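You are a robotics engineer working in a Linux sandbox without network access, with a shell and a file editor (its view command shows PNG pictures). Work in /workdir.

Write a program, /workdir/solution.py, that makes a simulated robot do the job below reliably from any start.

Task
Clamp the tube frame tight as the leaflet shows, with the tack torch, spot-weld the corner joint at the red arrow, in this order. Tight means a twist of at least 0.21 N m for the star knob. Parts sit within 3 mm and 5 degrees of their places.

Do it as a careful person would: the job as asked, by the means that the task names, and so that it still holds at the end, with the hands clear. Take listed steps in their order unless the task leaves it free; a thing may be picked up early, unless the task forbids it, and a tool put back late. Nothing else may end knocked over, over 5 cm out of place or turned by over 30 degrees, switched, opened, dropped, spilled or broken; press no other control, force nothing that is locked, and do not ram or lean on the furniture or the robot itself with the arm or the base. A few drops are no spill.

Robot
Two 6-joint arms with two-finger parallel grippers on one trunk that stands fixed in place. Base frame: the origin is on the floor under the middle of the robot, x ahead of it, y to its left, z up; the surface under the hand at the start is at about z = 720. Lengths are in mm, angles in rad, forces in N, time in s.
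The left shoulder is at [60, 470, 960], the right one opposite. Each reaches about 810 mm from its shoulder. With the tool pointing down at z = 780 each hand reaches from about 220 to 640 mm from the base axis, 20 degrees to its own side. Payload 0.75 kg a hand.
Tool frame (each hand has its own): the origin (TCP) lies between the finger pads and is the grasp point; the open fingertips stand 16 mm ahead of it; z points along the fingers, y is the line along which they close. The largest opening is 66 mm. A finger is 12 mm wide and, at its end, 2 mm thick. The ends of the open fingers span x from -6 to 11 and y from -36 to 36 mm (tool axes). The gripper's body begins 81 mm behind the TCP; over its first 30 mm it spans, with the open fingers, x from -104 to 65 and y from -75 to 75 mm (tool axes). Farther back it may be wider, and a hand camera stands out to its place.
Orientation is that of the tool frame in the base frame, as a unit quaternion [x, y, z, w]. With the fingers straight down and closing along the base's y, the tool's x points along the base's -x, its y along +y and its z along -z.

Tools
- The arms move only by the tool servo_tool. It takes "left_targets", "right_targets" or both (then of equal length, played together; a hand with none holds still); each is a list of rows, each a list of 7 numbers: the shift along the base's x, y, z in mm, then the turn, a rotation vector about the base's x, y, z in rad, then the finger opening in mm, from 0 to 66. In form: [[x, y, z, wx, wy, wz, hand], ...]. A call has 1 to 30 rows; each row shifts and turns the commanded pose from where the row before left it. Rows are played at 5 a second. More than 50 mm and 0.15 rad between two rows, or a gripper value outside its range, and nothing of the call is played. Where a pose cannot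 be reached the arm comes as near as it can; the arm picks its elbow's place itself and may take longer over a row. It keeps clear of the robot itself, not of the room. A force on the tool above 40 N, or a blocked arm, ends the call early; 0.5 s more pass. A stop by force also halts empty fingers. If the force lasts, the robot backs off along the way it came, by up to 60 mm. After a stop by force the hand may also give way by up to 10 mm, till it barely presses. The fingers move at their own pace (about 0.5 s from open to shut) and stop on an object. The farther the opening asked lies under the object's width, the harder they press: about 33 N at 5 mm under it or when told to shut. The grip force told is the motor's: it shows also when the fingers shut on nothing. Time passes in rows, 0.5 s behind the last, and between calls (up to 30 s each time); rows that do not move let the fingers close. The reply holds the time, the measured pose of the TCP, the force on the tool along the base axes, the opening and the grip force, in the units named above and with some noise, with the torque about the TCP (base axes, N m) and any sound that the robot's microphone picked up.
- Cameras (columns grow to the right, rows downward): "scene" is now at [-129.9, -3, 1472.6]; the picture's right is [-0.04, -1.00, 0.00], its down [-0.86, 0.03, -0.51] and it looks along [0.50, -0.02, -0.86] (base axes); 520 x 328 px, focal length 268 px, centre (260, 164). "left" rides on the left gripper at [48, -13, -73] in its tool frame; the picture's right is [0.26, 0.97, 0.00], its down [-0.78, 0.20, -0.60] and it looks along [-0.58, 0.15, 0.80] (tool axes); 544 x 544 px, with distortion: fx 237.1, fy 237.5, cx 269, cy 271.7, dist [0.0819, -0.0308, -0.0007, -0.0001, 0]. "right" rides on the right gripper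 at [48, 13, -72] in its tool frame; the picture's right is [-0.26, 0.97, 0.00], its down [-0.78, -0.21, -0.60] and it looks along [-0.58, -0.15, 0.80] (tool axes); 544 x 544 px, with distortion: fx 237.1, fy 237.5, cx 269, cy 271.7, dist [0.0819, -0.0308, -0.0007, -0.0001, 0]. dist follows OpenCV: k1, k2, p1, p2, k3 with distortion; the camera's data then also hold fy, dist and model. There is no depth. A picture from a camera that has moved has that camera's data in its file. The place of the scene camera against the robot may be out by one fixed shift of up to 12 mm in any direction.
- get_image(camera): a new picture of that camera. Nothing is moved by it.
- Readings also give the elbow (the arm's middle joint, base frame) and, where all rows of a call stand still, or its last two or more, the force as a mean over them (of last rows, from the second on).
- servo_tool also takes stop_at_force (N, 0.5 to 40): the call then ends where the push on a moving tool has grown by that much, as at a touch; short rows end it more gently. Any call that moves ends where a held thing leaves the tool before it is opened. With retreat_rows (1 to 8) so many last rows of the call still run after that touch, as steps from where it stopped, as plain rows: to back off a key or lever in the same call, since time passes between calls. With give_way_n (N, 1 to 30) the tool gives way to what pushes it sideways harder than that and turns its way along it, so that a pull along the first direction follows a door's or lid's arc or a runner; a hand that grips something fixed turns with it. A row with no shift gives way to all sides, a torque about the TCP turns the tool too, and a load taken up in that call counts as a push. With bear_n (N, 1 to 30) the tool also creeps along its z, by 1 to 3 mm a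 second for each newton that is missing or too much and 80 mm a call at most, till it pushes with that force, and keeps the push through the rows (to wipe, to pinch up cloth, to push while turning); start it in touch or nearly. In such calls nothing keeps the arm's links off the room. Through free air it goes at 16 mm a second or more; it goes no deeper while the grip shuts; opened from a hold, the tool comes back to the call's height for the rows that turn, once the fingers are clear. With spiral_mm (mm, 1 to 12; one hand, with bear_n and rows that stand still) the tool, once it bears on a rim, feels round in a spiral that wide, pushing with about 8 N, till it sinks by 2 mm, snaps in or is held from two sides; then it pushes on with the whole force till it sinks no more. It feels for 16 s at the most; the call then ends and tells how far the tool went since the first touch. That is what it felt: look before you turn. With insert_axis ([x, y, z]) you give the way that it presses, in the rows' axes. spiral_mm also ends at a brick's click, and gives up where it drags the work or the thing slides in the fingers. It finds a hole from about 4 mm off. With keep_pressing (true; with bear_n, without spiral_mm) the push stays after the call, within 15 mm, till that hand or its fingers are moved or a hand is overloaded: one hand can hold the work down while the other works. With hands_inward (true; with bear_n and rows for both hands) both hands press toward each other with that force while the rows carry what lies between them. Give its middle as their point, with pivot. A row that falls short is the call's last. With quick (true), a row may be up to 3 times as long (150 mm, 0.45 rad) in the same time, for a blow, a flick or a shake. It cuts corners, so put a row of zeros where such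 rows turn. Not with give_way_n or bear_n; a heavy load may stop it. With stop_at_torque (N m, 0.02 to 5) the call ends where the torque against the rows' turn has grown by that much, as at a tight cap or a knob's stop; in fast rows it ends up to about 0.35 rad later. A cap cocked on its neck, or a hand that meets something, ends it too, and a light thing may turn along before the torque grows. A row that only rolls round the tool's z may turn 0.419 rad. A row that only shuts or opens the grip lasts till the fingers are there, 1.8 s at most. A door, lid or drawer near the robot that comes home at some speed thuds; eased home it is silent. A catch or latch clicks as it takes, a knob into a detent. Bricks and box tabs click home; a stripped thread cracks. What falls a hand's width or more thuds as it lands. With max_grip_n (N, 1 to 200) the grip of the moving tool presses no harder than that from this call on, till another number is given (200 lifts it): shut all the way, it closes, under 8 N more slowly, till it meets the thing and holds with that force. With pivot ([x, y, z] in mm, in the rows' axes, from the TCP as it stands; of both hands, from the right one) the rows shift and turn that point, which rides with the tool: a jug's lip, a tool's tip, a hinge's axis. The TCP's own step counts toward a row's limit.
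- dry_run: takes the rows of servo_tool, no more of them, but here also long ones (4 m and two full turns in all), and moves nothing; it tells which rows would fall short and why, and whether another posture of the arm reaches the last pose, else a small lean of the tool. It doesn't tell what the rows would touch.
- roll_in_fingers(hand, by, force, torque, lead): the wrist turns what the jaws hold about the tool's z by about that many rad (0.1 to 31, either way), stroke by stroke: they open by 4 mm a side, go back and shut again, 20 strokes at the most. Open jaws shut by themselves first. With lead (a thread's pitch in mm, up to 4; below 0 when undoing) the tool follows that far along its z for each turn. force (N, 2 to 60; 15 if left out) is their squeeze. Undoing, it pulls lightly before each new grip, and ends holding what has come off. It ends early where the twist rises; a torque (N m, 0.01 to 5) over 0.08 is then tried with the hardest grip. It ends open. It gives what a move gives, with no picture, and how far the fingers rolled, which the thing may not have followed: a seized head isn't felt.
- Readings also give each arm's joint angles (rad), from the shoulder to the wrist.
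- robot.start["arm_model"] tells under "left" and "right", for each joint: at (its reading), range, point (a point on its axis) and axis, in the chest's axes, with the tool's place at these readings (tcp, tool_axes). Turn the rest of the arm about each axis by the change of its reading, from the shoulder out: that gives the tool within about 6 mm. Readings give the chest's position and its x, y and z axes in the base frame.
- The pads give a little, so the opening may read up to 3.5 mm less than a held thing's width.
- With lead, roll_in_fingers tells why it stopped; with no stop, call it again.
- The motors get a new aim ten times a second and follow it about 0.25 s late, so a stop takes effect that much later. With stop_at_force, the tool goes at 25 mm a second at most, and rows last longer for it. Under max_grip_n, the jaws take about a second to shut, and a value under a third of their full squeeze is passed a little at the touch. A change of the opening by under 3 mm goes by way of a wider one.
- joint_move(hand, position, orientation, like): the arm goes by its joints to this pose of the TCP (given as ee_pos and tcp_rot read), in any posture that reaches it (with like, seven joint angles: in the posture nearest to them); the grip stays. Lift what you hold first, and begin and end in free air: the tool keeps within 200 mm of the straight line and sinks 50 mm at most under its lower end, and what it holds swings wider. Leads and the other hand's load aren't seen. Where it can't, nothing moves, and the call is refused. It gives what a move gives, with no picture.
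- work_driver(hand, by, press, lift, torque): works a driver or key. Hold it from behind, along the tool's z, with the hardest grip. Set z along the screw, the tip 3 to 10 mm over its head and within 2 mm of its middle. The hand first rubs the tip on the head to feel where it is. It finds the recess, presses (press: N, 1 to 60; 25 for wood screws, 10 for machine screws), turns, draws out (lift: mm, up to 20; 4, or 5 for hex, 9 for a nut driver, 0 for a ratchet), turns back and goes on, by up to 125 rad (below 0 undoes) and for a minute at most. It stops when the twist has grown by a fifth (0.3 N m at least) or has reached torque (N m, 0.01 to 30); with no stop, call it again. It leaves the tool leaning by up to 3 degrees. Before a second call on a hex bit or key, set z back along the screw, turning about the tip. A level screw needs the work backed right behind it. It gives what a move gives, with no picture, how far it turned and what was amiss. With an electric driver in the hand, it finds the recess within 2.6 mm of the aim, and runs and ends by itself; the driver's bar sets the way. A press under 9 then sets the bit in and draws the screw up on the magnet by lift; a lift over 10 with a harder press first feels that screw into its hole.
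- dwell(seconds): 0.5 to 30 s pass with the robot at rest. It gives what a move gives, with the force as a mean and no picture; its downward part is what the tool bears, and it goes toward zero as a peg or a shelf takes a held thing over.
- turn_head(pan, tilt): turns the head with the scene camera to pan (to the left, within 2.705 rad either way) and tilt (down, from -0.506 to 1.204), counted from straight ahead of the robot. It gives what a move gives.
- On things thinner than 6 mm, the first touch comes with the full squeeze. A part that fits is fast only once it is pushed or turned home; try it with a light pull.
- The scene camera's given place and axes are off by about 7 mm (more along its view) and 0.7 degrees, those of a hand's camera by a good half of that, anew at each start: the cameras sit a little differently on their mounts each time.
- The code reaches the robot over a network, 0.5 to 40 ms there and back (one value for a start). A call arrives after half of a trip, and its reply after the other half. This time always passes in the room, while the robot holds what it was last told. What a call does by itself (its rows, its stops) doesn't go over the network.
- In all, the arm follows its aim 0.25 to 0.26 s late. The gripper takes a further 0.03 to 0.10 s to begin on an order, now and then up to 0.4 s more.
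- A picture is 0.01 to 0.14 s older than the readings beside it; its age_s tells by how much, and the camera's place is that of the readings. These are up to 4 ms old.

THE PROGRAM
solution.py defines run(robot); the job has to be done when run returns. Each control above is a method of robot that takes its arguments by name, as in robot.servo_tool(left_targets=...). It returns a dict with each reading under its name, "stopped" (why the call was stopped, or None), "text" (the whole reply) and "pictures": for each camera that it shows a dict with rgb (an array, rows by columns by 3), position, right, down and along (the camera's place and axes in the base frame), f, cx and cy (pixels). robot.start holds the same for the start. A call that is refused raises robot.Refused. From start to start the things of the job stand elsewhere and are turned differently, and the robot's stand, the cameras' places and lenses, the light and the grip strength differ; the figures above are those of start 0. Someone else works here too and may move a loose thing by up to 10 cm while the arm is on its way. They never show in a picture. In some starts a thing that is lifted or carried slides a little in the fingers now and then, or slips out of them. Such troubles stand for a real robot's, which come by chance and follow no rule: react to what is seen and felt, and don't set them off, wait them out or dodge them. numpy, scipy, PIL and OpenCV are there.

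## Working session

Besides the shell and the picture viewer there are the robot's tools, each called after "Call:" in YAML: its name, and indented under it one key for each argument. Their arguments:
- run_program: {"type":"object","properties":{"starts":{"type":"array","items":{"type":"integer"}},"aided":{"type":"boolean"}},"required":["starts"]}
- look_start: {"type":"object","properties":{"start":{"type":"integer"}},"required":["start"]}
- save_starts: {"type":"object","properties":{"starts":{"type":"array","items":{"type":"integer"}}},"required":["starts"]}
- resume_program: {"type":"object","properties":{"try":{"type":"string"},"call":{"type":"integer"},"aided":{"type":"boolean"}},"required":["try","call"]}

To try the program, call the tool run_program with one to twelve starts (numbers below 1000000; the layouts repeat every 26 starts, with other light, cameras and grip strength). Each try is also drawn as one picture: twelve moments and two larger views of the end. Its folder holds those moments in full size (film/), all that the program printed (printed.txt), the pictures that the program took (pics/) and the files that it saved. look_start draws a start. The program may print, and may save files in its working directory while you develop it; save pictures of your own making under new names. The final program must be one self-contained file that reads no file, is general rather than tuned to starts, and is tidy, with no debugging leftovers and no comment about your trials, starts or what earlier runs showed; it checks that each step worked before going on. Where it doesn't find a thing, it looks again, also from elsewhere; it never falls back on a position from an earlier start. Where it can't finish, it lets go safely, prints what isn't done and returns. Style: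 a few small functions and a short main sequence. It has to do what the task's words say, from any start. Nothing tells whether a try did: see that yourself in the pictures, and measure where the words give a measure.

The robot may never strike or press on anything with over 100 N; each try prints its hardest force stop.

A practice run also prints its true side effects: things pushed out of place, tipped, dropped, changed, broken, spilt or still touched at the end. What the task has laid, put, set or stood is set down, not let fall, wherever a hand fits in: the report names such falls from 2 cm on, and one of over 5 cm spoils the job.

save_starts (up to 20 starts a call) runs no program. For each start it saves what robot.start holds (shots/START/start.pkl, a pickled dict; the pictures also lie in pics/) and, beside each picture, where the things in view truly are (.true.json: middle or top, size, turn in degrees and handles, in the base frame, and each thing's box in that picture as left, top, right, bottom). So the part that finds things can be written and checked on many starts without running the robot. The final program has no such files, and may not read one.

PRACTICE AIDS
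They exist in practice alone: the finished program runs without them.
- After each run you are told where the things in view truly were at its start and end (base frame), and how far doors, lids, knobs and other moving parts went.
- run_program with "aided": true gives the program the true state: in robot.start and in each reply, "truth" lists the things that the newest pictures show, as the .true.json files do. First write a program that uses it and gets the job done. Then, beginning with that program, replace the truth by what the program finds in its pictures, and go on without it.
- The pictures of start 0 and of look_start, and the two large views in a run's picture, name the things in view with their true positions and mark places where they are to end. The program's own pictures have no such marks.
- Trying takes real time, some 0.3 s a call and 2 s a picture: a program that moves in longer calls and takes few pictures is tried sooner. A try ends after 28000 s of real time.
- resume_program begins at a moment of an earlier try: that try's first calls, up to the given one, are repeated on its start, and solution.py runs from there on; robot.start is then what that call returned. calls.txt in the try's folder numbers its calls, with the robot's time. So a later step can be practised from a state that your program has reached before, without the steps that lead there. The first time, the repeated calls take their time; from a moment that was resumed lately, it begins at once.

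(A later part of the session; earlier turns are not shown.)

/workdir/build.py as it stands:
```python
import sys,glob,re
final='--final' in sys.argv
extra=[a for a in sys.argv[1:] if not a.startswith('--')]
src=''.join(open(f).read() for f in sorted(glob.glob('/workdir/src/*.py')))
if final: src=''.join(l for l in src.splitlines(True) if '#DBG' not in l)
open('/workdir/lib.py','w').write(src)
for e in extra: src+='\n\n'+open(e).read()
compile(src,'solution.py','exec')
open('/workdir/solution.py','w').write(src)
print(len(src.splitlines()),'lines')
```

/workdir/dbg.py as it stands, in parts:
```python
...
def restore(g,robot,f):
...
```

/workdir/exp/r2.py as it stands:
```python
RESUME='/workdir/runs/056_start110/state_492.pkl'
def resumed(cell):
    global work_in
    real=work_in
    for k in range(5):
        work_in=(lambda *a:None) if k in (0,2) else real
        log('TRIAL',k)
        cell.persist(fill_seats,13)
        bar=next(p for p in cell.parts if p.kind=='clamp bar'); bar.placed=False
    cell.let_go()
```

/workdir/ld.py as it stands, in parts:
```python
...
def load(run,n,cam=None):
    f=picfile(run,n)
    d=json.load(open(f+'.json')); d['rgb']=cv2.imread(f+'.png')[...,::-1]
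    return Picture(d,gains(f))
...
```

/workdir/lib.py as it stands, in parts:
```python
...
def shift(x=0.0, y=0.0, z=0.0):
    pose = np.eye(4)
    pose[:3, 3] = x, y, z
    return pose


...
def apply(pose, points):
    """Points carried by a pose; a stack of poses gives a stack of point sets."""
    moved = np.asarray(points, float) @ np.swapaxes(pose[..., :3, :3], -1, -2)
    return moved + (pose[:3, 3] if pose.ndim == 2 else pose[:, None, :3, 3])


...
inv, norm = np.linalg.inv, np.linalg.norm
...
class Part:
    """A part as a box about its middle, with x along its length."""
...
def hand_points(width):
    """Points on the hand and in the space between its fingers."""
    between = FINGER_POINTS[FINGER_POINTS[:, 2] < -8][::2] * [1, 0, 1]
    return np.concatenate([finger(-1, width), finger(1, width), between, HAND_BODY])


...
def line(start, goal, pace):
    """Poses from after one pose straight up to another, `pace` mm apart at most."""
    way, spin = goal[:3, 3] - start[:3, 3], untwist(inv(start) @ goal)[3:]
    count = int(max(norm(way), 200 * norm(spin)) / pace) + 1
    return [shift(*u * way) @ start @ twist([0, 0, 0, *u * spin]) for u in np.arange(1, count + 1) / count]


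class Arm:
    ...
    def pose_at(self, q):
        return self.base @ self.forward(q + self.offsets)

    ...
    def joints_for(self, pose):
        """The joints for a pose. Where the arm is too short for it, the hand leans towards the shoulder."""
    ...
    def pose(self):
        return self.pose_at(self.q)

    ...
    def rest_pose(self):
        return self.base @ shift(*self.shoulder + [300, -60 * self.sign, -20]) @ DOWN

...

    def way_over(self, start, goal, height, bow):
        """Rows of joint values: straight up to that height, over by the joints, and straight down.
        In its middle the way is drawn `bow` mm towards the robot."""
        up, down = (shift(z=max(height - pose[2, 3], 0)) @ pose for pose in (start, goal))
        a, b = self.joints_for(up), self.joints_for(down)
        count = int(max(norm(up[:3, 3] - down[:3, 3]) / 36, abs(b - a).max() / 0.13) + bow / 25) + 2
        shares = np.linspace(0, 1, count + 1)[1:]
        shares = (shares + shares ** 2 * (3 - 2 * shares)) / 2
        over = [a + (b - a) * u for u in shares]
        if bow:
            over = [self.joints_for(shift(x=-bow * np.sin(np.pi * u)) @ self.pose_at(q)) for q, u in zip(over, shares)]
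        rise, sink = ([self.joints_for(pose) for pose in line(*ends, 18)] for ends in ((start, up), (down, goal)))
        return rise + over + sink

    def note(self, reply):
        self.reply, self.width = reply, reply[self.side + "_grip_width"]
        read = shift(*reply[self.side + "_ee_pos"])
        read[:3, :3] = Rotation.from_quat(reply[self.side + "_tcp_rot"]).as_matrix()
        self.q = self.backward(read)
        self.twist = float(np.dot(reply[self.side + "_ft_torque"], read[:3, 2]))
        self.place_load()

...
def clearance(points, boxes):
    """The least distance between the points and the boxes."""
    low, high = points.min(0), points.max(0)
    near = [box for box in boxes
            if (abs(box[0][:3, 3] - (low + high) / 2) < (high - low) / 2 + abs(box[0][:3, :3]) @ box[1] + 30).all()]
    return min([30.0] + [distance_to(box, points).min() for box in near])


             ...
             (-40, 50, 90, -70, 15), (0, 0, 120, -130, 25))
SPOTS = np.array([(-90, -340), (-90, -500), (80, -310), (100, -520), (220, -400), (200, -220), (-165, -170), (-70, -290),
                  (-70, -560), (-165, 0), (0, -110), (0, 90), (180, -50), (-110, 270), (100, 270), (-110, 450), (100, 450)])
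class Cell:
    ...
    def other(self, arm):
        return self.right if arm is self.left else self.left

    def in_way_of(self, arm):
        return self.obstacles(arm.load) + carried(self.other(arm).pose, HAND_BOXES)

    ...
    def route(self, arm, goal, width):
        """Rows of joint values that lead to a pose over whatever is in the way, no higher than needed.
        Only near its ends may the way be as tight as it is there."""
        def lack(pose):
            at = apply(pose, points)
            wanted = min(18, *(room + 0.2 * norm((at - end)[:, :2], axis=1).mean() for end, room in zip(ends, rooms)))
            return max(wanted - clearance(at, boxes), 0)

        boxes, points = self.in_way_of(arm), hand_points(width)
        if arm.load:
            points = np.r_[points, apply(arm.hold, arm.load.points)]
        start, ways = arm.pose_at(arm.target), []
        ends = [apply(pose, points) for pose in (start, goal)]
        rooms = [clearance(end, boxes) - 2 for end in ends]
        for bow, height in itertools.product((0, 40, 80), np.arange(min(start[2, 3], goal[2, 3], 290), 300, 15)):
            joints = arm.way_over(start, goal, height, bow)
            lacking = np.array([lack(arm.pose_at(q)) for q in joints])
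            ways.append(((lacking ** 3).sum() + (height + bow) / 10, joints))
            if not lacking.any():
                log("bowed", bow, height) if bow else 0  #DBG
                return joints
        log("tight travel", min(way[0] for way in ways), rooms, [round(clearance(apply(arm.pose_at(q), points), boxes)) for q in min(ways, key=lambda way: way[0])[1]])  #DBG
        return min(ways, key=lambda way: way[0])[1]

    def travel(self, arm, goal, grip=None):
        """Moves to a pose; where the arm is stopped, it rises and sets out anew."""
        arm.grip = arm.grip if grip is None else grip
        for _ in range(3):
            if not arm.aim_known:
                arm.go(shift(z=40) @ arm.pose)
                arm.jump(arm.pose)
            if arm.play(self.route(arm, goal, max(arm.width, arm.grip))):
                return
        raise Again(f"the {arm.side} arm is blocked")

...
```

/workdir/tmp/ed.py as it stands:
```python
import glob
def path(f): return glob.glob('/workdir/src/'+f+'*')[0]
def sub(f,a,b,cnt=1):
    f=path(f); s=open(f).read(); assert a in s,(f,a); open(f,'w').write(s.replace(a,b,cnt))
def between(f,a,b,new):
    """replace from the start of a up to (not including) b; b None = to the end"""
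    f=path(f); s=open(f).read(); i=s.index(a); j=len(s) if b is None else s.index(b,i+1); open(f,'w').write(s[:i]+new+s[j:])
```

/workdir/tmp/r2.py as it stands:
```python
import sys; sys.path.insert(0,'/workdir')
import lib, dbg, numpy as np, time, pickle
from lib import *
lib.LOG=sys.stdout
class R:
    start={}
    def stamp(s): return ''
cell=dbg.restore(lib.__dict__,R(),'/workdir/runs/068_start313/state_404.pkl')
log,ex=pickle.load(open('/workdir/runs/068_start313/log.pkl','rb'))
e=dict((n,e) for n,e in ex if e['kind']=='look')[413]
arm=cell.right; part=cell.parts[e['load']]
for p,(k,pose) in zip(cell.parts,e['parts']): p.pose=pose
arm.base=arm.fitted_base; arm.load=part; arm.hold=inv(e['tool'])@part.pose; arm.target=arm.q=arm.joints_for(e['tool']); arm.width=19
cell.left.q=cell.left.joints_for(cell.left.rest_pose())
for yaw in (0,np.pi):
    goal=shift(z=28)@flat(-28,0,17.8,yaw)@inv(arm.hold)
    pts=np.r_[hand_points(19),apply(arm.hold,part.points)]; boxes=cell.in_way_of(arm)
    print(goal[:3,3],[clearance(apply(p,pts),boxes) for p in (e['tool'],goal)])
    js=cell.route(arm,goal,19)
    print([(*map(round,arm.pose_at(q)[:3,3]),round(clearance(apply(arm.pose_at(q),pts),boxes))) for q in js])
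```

```bash
cd /workdir && cat > tmp/r3.py <<'EOF'
import sys,glob; sys.path.insert(0,'/workdir')
import lib, dbg, numpy as np, time, pickle
from lib import *
lib.LOG=open('/dev/null','w')
class R:
    start={}
    def stamp(s): return ''
def cases(pat):
  for run in sorted(glob.glob('/workdir/runs/'+pat)):
    st=sorted(glob.glob(run+'/state_*.pkl'))
    if not st: continue
    cell=dbg.restore(lib.__dict__,R(),st[0])
    log,ex=pickle.load(open(run+'/log.pkl','rb'))
    L=[(n,e) for n,e in ex if e['kind']=='look']
    for (n,e),(m,f) in zip(L,L[1:]):
        if e['load'] is None or f['load'] is None or e['side']!=f['side'] or norm(e['tool'][:2,3]-f['tool'][:2,3])<60: continue
        cell.parts=[Part(k,p) for k,p in e['parts']]
        arm=getattr(cell,e['side']); part=cell.parts[e['load']]; o=cell.other(arm)
        o.base=o.fitted_base; o.q=o.joints_for(o.rest_pose()); o.load=None
        arm.base=arm.fitted_base; arm.load=part; arm.hold=inv(e['tool'])@part.pose; arm.target=arm.q=arm.joints_for(e['tool']); arm.width=e['width']
        yield run[14:],n,cell,arm,part,f['tool']
if __name__=='__main__':
    out=[]
    for run,n,cell,arm,part,goal in cases(sys.argv[1]):
        t=time.time(); js=cell.route(arm,goal,arm.width); t=time.time()-t
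        pts=np.r_[hand_points(arm.width),apply(arm.hold,part.points)]; boxes=cell.in_way_of(arm)
        P=[arm.pose_at(q) for q in js]; z=[(p@arm.hold)[2,3]-part.half[2]+12 for p in P]
        c=[clearance(apply(p,pts),boxes) for p in P]
        out.append((part.kind,max(z),np.mean(z),len(z),min(c),t))
        if max(z)>75 and len(sys.argv)>2: print(run,n,part.kind,arm.side,arm.pose[:3,3].round(),goal[:3,3].round(),'zmax',round(max(z)),'rows',len(z),'clear',round(c[0]),round(min(c)),round(c[-1]),'dq',(js[-1]-js[0])[5].round(1),round(t,1))
    for k in sorted({o[0] for o in out}):
        a=np.array([o[1:] for o in out if o[0]==k]); print(k,len(a),'zmax pct',np.percentile(a[:,0],[25,50,75,90,100]).round(),'mean z',a[:,1].mean().round(),'rows',a[:,2].mean().round(),'minclear',np.percentile(a[:,3],[0,10,50]).round(),'t',a[:,4].mean().round(2))
EOF
time python3 tmp/r3.py '068_start3*' v
```

```text
068_start312 89 long tube left [  2. 263.  42.] [-58.  99.  58.] zmax 75 rows 17 clear 30 17 17 dq -1.3 0.1
068_start312 109 long tube right [-57.  63.  60.] [ 91. -53.  52.] zmax 83 rows 13 clear 28 22 22 dq -0.3 0.0
068_start312 133 cross tube left [-76. 323.  43.] [-58.  69.  58.] zmax 78 rows 16 clear 30 16 16 dq -1.3 0.0
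068_start312 153 cross tube right [-55.  35.  62.] [   1. -149.   64.] zmax 81 rows 15 clear 30 21 21 dq 1.2 0.0
068_start312 221 cross tube right [-79. 108.  73.] [ -3. -51.  67.] zmax 82 rows 10 clear 30 19 19 dq 0.6 0.0
068_start312 271 short tube right [  32. -224.   43.] [33. 57. 61.] zmax 105 rows 26 clear 30 16 16 dq 1.9 0.1
068_start312 320 short tube right [ 181. -198.   40.] [-36. 100.  65.] zmax 85 rows 18 clear 30 19 19 dq -0.7 0.1
068_start312 347 short tube right [  -4. -295.   43.] [  34. -138.   62.] zmax 75 rows 19 clear 30 18 18 dq 1.5 0.1
068_start312 446 short tube right [-122. -292.   42.] [-39.  19.  62.] zmax 82 rows 17 clear 30 17 17 dq 0.8 0.1
068_start312 474 clamp bar left [-21. 516.  34.] [-5. 12. 67.] zmax 133 rows 28 clear 30 7 7 dq 2.0 0.2
068_start312 644 star knob right [ -88. -477.   28.] [   8. -106.   65.] zmax 150 rows 24 clear 26 3 3 dq 0.1 0.1
068_start312 761 tack torch right [  65. -421.  134.] [  44. -102.  154.] zmax 143 rows 12 clear 25 19 19 dq -0.0 0.0
068_start312 784 tack torch right [  44. -104.  143.] [  68. -419.  139.] zmax 132 rows 12 clear 9 9 30 dq 0.1 0.0
068_start313 99 long tube left [ 22. 284.  42.] [89. 31. 48.] zmax 104 rows 24 clear 30 19 19 dq 1.7 0.1
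068_start313 123 cross tube left [-96. 335.  43.] [-58.  20.  58.] zmax 83 rows 16 clear 30 16 16 dq -1.2 0.0
068_start313 145 cross tube right [-55. -19.  61.] [  -2. -148.   64.] zmax 80 rows 16 clear 30 20 20 dq 1.3 0.0
068_start313 194 cross tube left [130. 336.  42.] [-10. -48.  58.] zmax 88 rows 20 clear 30 12 12 dq 0.8 0.1
068_start313 248 short tube right [ 198. -123.   38.] [34. 69. 64.] zmax 118 rows 44 clear 30 20 20 dq 4.0 0.3
068_start313 275 short tube right [  28. -261.   40.] [-38.  60.  65.] zmax 85 rows 22 clear 26 18 18 dq 1.9 0.1
068_start313 328 short tube right [ -92. -316.   43.] [-34. -68.  63.] zmax 81 rows 16 clear 30 17 17 dq 1.1 0.1
068_start323 62 long tube left [100. 234.  37.] [-92. -21.  53.] zmax 83 rows 17 clear 16 16 23 dq -1.0 0.1
068_start323 98 long tube left [-23. 282.  41.] [88. 30. 47.] zmax 104 rows 24 clear 30 19 19 dq 1.7 0.1
068_start323 129 cross tube left [-108.  337.   41.] [-62.  18.  57.] zmax 83 rows 16 clear 30 14 14 dq -1.1 0.0
068_start323 149 cross tube right [-58. -19.  59.] [   1. -150.   66.] zmax 76 rows 16 clear 30 20 20 dq 1.3 0.0
068_start323 201 cross tube left [-57. 394.  41.] [-35. -50.  58.] zmax 104 rows 25 clear 30 15 15 dq -1.8 0.1
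068_start323 227 cross tube left [193. 394.  40.] [ 2. 51. 66.] zmax 88 rows 36 clear 15 15 21 dq 3.7 0.1
068_start323 255 short tube right [182. -94.  38.] [35. 71. 65.] zmax 116 rows 44 clear 30 20 20 dq 4.1 0.3
068_start323 282 short tube right [  22. -234.   42.] [-38.  59.  66.] zmax 88 rows 23 clear 30 20 20 dq 2.0 0.1
068_start323 386 short tube right [-120. -352.   41.] [-38.   7.  61.] zmax 86 rows 18 clear 30 16 16 dq -0.9 0.1
068_start323 415 clamp bar left [ 55. 486.  31.] [-0. 11. 69.] zmax 99 rows 28 clear 30 8 8 dq 2.3 0.2
068_start323 577 star knob right [ -70. -360.   26.] [-70. -54.  64.] zmax 76 rows 16 clear 24 22 22 dq -0.6 0.1
068_start323 709 tack torch right [  65. -420.  132.] [  44. -104.  156.] zmax 142 rows 12 clear 21 19 19 dq 0.0 0.0
068_start323 747 tack torch right [  45. -104.  145.] [  73. -419.  142.] zmax 131 rows 12 clear 9 9 30 dq -0.0 0.0
068_start397 64 long tube left [ 79. 220.  39.] [-90.  22.  58.] zmax 84 rows 46 clear 28 20 27 dq 4.9 0.2
068_start397 94 long tube left [ -0. 290.  41.] [-59. -17.  61.] zmax 192 rows 57 clear 30 18 18 dq 4.2 0.5
068_start397 117 long tube right [ -57. -186.   57.] [  87. -159.   46.] zmax 84 rows 14 clear 30 14 14 dq 0.4 0.1
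068_start397 231 cross tube right [-77. 114.  68.] [-29. -51.  67.] zmax 83 rows 13 clear 30 21 21 dq 1.1 0.0
068_start397 255 cross tube left [-111.  405.   44.] [-6. 52. 61.] zmax 86 rows 19 clear 30 16 16 dq 0.5 0.1
068_start397 283 short tube right [-168. -208.   41.] [-67.  -3.  55.] zmax 77 rows 16 clear 30 9 9 dq -0.1 0.1
068_start397 304 short tube left [-47.   2.  58.] [ 36. 145.  65.] zmax 134 rows 42 clear 30 19 19 dq 3.7 0.2
068_start397 334 short tube right [  -5. -250.   42.] [-49.  -3.  59.] zmax 76 rows 13 clear 30 17 17 dq 0.2 0.0
068_start397 358 short tube left [-47.  -2.  57.] [-31. 143.  68.] zmax 119 rows 40 clear 30 17 17 dq 3.6 0.2
068_start397 384 short tube right [ 146. -214.   38.] [  34. -144.   67.] zmax 100 rows 38 clear 30 21 21 dq 3.6 0.2
068_start397 438 short tube right [ 101. -312.   40.] [ 32. -42.  64.] zmax 132 rows 41 clear 30 18 18 dq 3.4 0.3
068_start397 464 short tube right [ -34. -325.   42.] [-36. -27.  65.] zmax 88 rows 40 clear 30 19 19 dq 4.0 0.2
068_start397 492 clamp bar left [ 42. 500.  32.] [-2. 35. 69.] zmax 177 rows 53 clear 30 11 11 dq 4.1 0.4
068_start397 522 star knob right [-126. -349.   38.] [-69.  47.  64.] zmax 75 rows 21 clear 30 18 24 dq -1.9 0.1
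068_start397 677 star knob right [ -61. -360.   26.] [   6. -113.   63.] zmax 93 rows 26 clear 27 2 2 dq 2.0 0.1
068_start397 813 tack torch right [  64. -421.  131.] [  45. -104.  154.] zmax 141 rows 12 clear 20 17 17 dq -0.0 0.0
068_start397 836 tack torch right [  43. -104.  143.] [  66. -417.  142.] zmax 132 rows 12 clear 8 8 30 dq 0.0 0.0
068_start399 67 long tube left [-14. 223.  39.] [-90.  28.  53.] zmax 131 rows 49 clear 30 24 24 dq 4.5 0.3
068_start399 116 long tube right [-59.   2.  58.] [  90. -118.   52.] zmax 84 rows 13 clear 27 23 23 dq -0.2 0.0
068_start399 235 cross tube right [-81. 104.  73.] [ -7. -49.  68.] zmax 83 rows 12 clear 30 20 20 dq 0.8 0.0
068_start399 285 short tube left [-164.  -96.   39.] [ 36. 134.  59.] zmax 88 rows 17 clear 30 16 16 dq -0.5 0.1
068_start399 311 short tube right [  -2. -234.   41.] [-36.  58.  64.] zmax 119 rows 46 clear 30 19 19 dq 4.2 0.3
068_start399 392 short tube right [  97. -322.   42.] [ 35. -29.  64.] zmax 104 rows 46 clear 15 15 20 dq 4.6 0.3
068_start399 450 clamp bar left [ 14. 465.  34.] [-6. 59. 69.] zmax 145 rows 30 clear 30 7 7 dq -2.6 0.7
068_start399 521 star knob right [  13. -312.   38.] [-68.  50.  69.] zmax 87 rows 23 clear 28 25 26 dq -2.0 0.1
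068_start399 709 star knob right [ -53. -475.   26.] [   3. -111.   62.] zmax 154 rows 26 clear 26 1 1 dq 0.4 0.2
068_start399 833 tack torch right [  64. -421.  131.] [ 35. -82. 157.] zmax 144 rows 13 clear 20 20 21 dq -0.2 0.0
068_start399 860 tack torch right [ 33. -81. 145.] [  72. -418.  147.] zmax 136 rows 13 clear 9 9 30 dq 0.2 0.0
clamp bar 4 zmax pct [125. 139. 153. 167. 177.] mean z 116.0 rows 35.0 minclear [7. 7. 7.] t 0.36
cross tube 28 zmax pct [ 57.  74.  83.  86. 104.] mean z 65.0 rows 16.0 minclear [12. 15. 19.] t 0.04
long tube 13 zmax pct [ 75.  84. 104. 125. 192.] mean z 83.0 rows 25.0 minclear [14. 16. 19.] t 0.13
short tube 31 zmax pct [ 73.  82. 102. 119. 134.] mean z 76.0 rows 25.0 minclear [ 9. 16. 18.] t 0.11
star knob 11 zmax pct [ 71.  75.  90. 150. 154.] mean z 77.0 rows 19.0 minclear [1. 2. 3.] t 0.09
tack torch 8 zmax pct [132. 138. 143. 143. 144.] mean z 131.0 rows 12.0 minclear [ 8.  8. 13.] t 0.02
real	0m10.968s
user	0m11.047s
sys	0m0.080s
```

```bash
cd /workdir && cp -r src tmp/src_1855 && cd tmp && cat > e7.py <<'EOF'
from ed import *
between('d_arm','    def way_over(self','    def note(self','''    def way_over(self, start, goal, height, bow, delay):
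        """Rows of joint values: straight up to that height, over by the joints, and straight down.
        In its middle the way is shifted by `bow`; the hand rolls late or early with a delay of 1 or -1."""
        up, down = (shift(z=max(height - pose[2, 3], 0)) @ pose for pose in (start, goal))
        a, b = self.joints_for(up), self.joints_for(down)
        count = max(norm(up[:3, 3] - down[:3, 3]) / 36, abs(b - a).max() / 0.13) * (1 + abs(delay) / 2) + norm(bow) / 25
        shares = np.linspace(0, 1, int(count) + 3)[1:]
        shares = (shares + shares ** 2 * (3 - 2 * shares)) / 2
        over = [a + (b - a) * (u + delay * u * (1 - u) * np.array([1, 1, 1, 1, 1, -1])) for u in shares]
        if any(bow):
            over = [self.joints_for(shift(*np.sin(np.pi * u) * np.array(bow)) @ self.pose_at(q)) for q, u in zip(over, shares)]
        rise, sink = ([self.joints_for(pose) for pose in line(*ends, 18)] for ends in ((start, up), (down, goal)))
        return rise + over + sink

''')
between('f_cell','        start, ways = arm.pose_at','    def travel(self','''        start, least, best = arm.pose_at(arm.target), np.inf, None
        ends = [apply(pose, points) for pose in (start, goal)]
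        rooms = [clearance(end, boxes) - 2 for end in ends]
        heights = np.arange(min(start[2, 3], goal[2, 3], 290), 300, 15)
        ways = [((height + extra + 8 * abs(delay)) / 10, height, bow, delay)
                for height in heights for bow, extra in BOWS for delay in ((0, 1, -1) if arm.load else (0,))]
        for cost, *way in sorted(ways):
            if cost < least:
                joints = arm.way_over(start, goal, *way)
                cost += sum(lack(arm.pose_at(q)) ** 3 for q in joints)
                least, best = min((least, best), (cost, joints), key=lambda item: item[0])
                chosen = way if least == cost else chosen  #DBG
        log("route", chosen, round(least - chosen[0] / 10, 1), np.round(rooms), min(round(clearance(apply(arm.pose_at(q), points), boxes)) for q in best)) if any(chosen[1]) or chosen[2] or least - chosen[0] / 10 > 3 else 0  #DBG
        return best

''')
sub('f_cell','''SPOTS = np''','''BOWS = ((0, 0, 0), 0), ((-40, 0, 0), 18), ((40, 0, 0), 18), ((-80, 0, 0), 30), ((0, 0, 30), 28)
SPOTS = np''')
EOF
python3 e7.py; cd ..; python3 build.py; python3 tmp/r2.py; time python3 tmp/r3.py '068_start3*' v | awk '$0 ~ /pct/ || ($0 !~ /torch/ && $(NF-9) > 95)'
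```

```text
1967 lines
[-60.11   0.    62.12] [np.float64(2.0616777475967094), np.float64(20.146711890529428)]
 route [np.float64(43.51868424481495), (0, 0, 30), 1] 3.6 [ 0. 18.] 2
[(-113, -385, 44, 2), (-96, -367, 48, 19), (-77, -344, 52, 22), (-59, -316, 58, 30), (-43, -283, 64, 30), (-31, -249, 70, 30), (-22, -213, 76, 30), (-19, -178, 80, 30), (-19, -144, 84, 30), (-22, -113, 87, 22), (-27, -86, 88, 23), (-33, -63, 88, 28), (-40, -44, 86, 30), (-46, -29, 84, 30), (-51, -18, 80, 30), (-55, -10, 76, 30), (-58, -5, 72, 28), (-59, -2, 68, 25), (-60, 0, 65, 22), (-60, 0, 62, 20), (-60, 0, 62, 20)]
[ 4.11 -0.   62.12] [np.float64(2.0616777475967094), np.float64(20.146711890529428)]
 route [np.float64(58.51868424481495), (0, 0, 30), 0] 2.8 [ 0. 18.] 0
[(-113, -385, 59, 0), (-105, -380, 61, 8), (-96, -373, 64, 18), (-86, -365, 66, 21), (-76, -357, 70, 19), (-65, -347, 73, 30), (-53, -336, 76, 30), (-42, -324, 79, 30), (-31, -311, 83, 30), (-20, -297, 85, 30), (-10, -283, 88, 30), (-1, -267, 90, 30), (8, -251, 92, 30), (16, -235, 93, 30), (23, -218, 94, 26), (29, -200, 94, 25), (33, -183, 94, 24), (37, -166, 93, 24), (39, -149, 92, 23), (40, -132, 90, 20), (40, -116, 88, 20), (40, -101, 85, 21), (38, -86, 83, 21), (35, -72, 80, 22), (32, -59, 77, 23), (29, -47, 75, 23), (24, -37, 72, 23), (20, -27, 70, 23), (16, -19, 67, 22), (12, -11, 65, 20), (8, -5, 64, 20), (4, 0, 62, 19), (4, 0, 62, 19)]
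068_start312 474 clamp bar left [-21. 516.  34.] [-5. 12. 67.] zmax 118 rows 27 clear 30 7 7 dq 2.0 2.9
068_start312 644 star knob right [ -88. -477.   28.] [   8. -106.   65.] zmax 150 rows 24 clear 26 3 3 dq 0.1 2.3
068_start313 248 short tube right [ 198. -123.   38.] [34. 69. 64.] zmax 103 rows 57 clear 30 20 20 dq 4.0 4.1
068_start323 255 short tube right [182. -94.  38.] [35. 71. 65.] zmax 101 rows 58 clear 30 20 20 dq 4.1 4.2
068_start323 415 clamp bar left [ 55. 486.  31.] [-0. 11. 69.] zmax 96 rows 25 clear 30 8 8 dq 2.3 2.2
068_start397 94 long tube left [ -0. 290.  41.] [-59. -17.  61.] zmax 172 rows 53 clear 30 18 18 dq 4.2 8.1
068_start397 304 short tube left [-47.   2.  58.] [ 36. 145.  65.] zmax 104 rows 52 clear 30 19 19 dq 3.7 2.5
068_start397 384 short tube right [ 146. -214.   38.] [  34. -144.   67.] zmax 100 rows 38 clear 30 21 21 dq 3.6 3.3
068_start397 438 short tube right [ 101. -312.   40.] [ 32. -42.  64.] zmax 117 rows 54 clear 30 18 18 dq 3.4 4.3
068_start397 492 clamp bar left [ 42. 500.  32.] [-2. 35. 69.] zmax 162 rows 68 clear 30 11 11 dq 4.1 7.9
068_start399 67 long tube left [-14. 223.  39.] [-90.  28.  53.] zmax 125 rows 47 clear 29 21 24 dq 4.5 5.3
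068_start399 450 clamp bar left [ 14. 465.  34.] [-6. 59. 69.] zmax 130 rows 30 clear 30 7 7 dq -2.6 4.9
068_start399 709 star knob right [ -53. -475.   26.] [   3. -111.   62.] zmax 139 rows 24 clear 26 1 1 dq 0.4 2.3
clamp bar 4 zmax pct [113. 124. 138. 152. 162.] mean z 106.0 rows 38.0 minclear [7. 7. 7.] t 4.48
cross tube 28 zmax pct [57. 72. 80. 83. 88.] mean z 58.0 rows 16.0 minclear [12. 15. 18.] t 0.35
long tube 13 zmax pct [ 71.  83.  88. 118. 172.] mean z 73.0 rows 24.0 minclear [14. 16. 18.] t 1.86
short tube 31 zmax pct [ 69.  75.  84. 101. 117.] mean z 66.0 rows 27.0 minclear [ 7. 15. 17.] t 1.42
star knob 11 zmax pct [ 63.  69.  76. 139. 150.] mean z 67.0 rows 20.0 minclear [1. 2. 3.] t 1.06
tack torch 8 zmax pct [132. 138. 143. 143. 144.] mean z 131.0 rows 12.0 minclear [ 8.  8. 13.] t 0.02
real	1m50.275s
user	1m50.256s
sys	0m0.075s
```

```bash
cd /workdir/tmp && cat > e8.py <<'EOF'
from ed import *
between('d_arm','    def way_over(self','    def note(self','''    def way_over(self, start, goal, height, bow):
        """Rows of joint values: straight up to that height, over by the joints, and straight down.
        In its middle the way is shifted by `bow`."""
        up, down = (shift(z=max(height - pose[2, 3], 0)) @ pose for pose in (start, goal))
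        a, b = self.joints_for(up), self.joints_for(down)
        count = int(max(norm(up[:3, 3] - down[:3, 3]) / 36, abs(b - a).max() / 0.13) + norm(bow) / 25) + 2
        shares = np.linspace(0, 1, count + 1)[1:]
        shares = (shares + shares ** 2 * (3 - 2 * shares)) / 2
        over = [a + (b - a) * u for u in shares]
        if any(bow):
            over = [self.joints_for(shift(*np.sin(np.pi * u) * np.array(bow)) @ self.pose_at(q)) for q, u in zip(over, shares)]
        rise, sink = ([self.joints_for(pose) for pose in line(*ends, 18)] for ends in ((start, up), (down, goal)))
        return rise + over + sink

''')
between('f_cell','        heights = np.arange(min(start','        for cost, *way in','''        heights = np.arange(min(start[2, 3], goal[2, 3], 290), 300, 15)
        ways = [((height + extra) / 10, height, bow) for height in heights for bow, extra in BOWS]
''')
sub('f_cell',' or chosen[2] or ',' or ')
EOF
python3 e8.py; cd ..; python3 build.py; python3 tmp/r2.py | grep route; time python3 tmp/r3.py '068_start3*'
```

```text
1966 lines
 route [np.float64(58.51868424481495), (0, 0, 30)] 2.8 [ 0. 18.] 0
 route [np.float64(58.51868424481495), (0, 0, 30)] 2.8 [ 0. 18.] 0
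clamp bar 4 zmax pct [113. 124. 142. 163. 177.] mean z 108.0 rows 34.0 minclear [7. 7. 7.] t 1.18
cross tube 28 zmax pct [58. 74. 81. 85. 88.] mean z 61.0 rows 15.0 minclear [12. 15. 18.] t 0.12
long tube 13 zmax pct [ 71.  83.  88. 118. 172.] mean z 75.0 rows 24.0 minclear [14. 16. 18.] t 0.54
short tube 31 zmax pct [ 69.  76.  87. 100. 119.] mean z 67.0 rows 23.0 minclear [ 7. 15. 17.] t 0.42
star knob 11 zmax pct [ 63.  64.  76. 139. 150.] mean z 69.0 rows 18.0 minclear [1. 2. 3.] t 0.32
tack torch 8 zmax pct [132. 138. 143. 143. 144.] mean z 131.0 rows 12.0 minclear [ 8.  8. 13.] t 0.02
real	0m34.250s
user	0m34.342s
sys	0m0.074s
```

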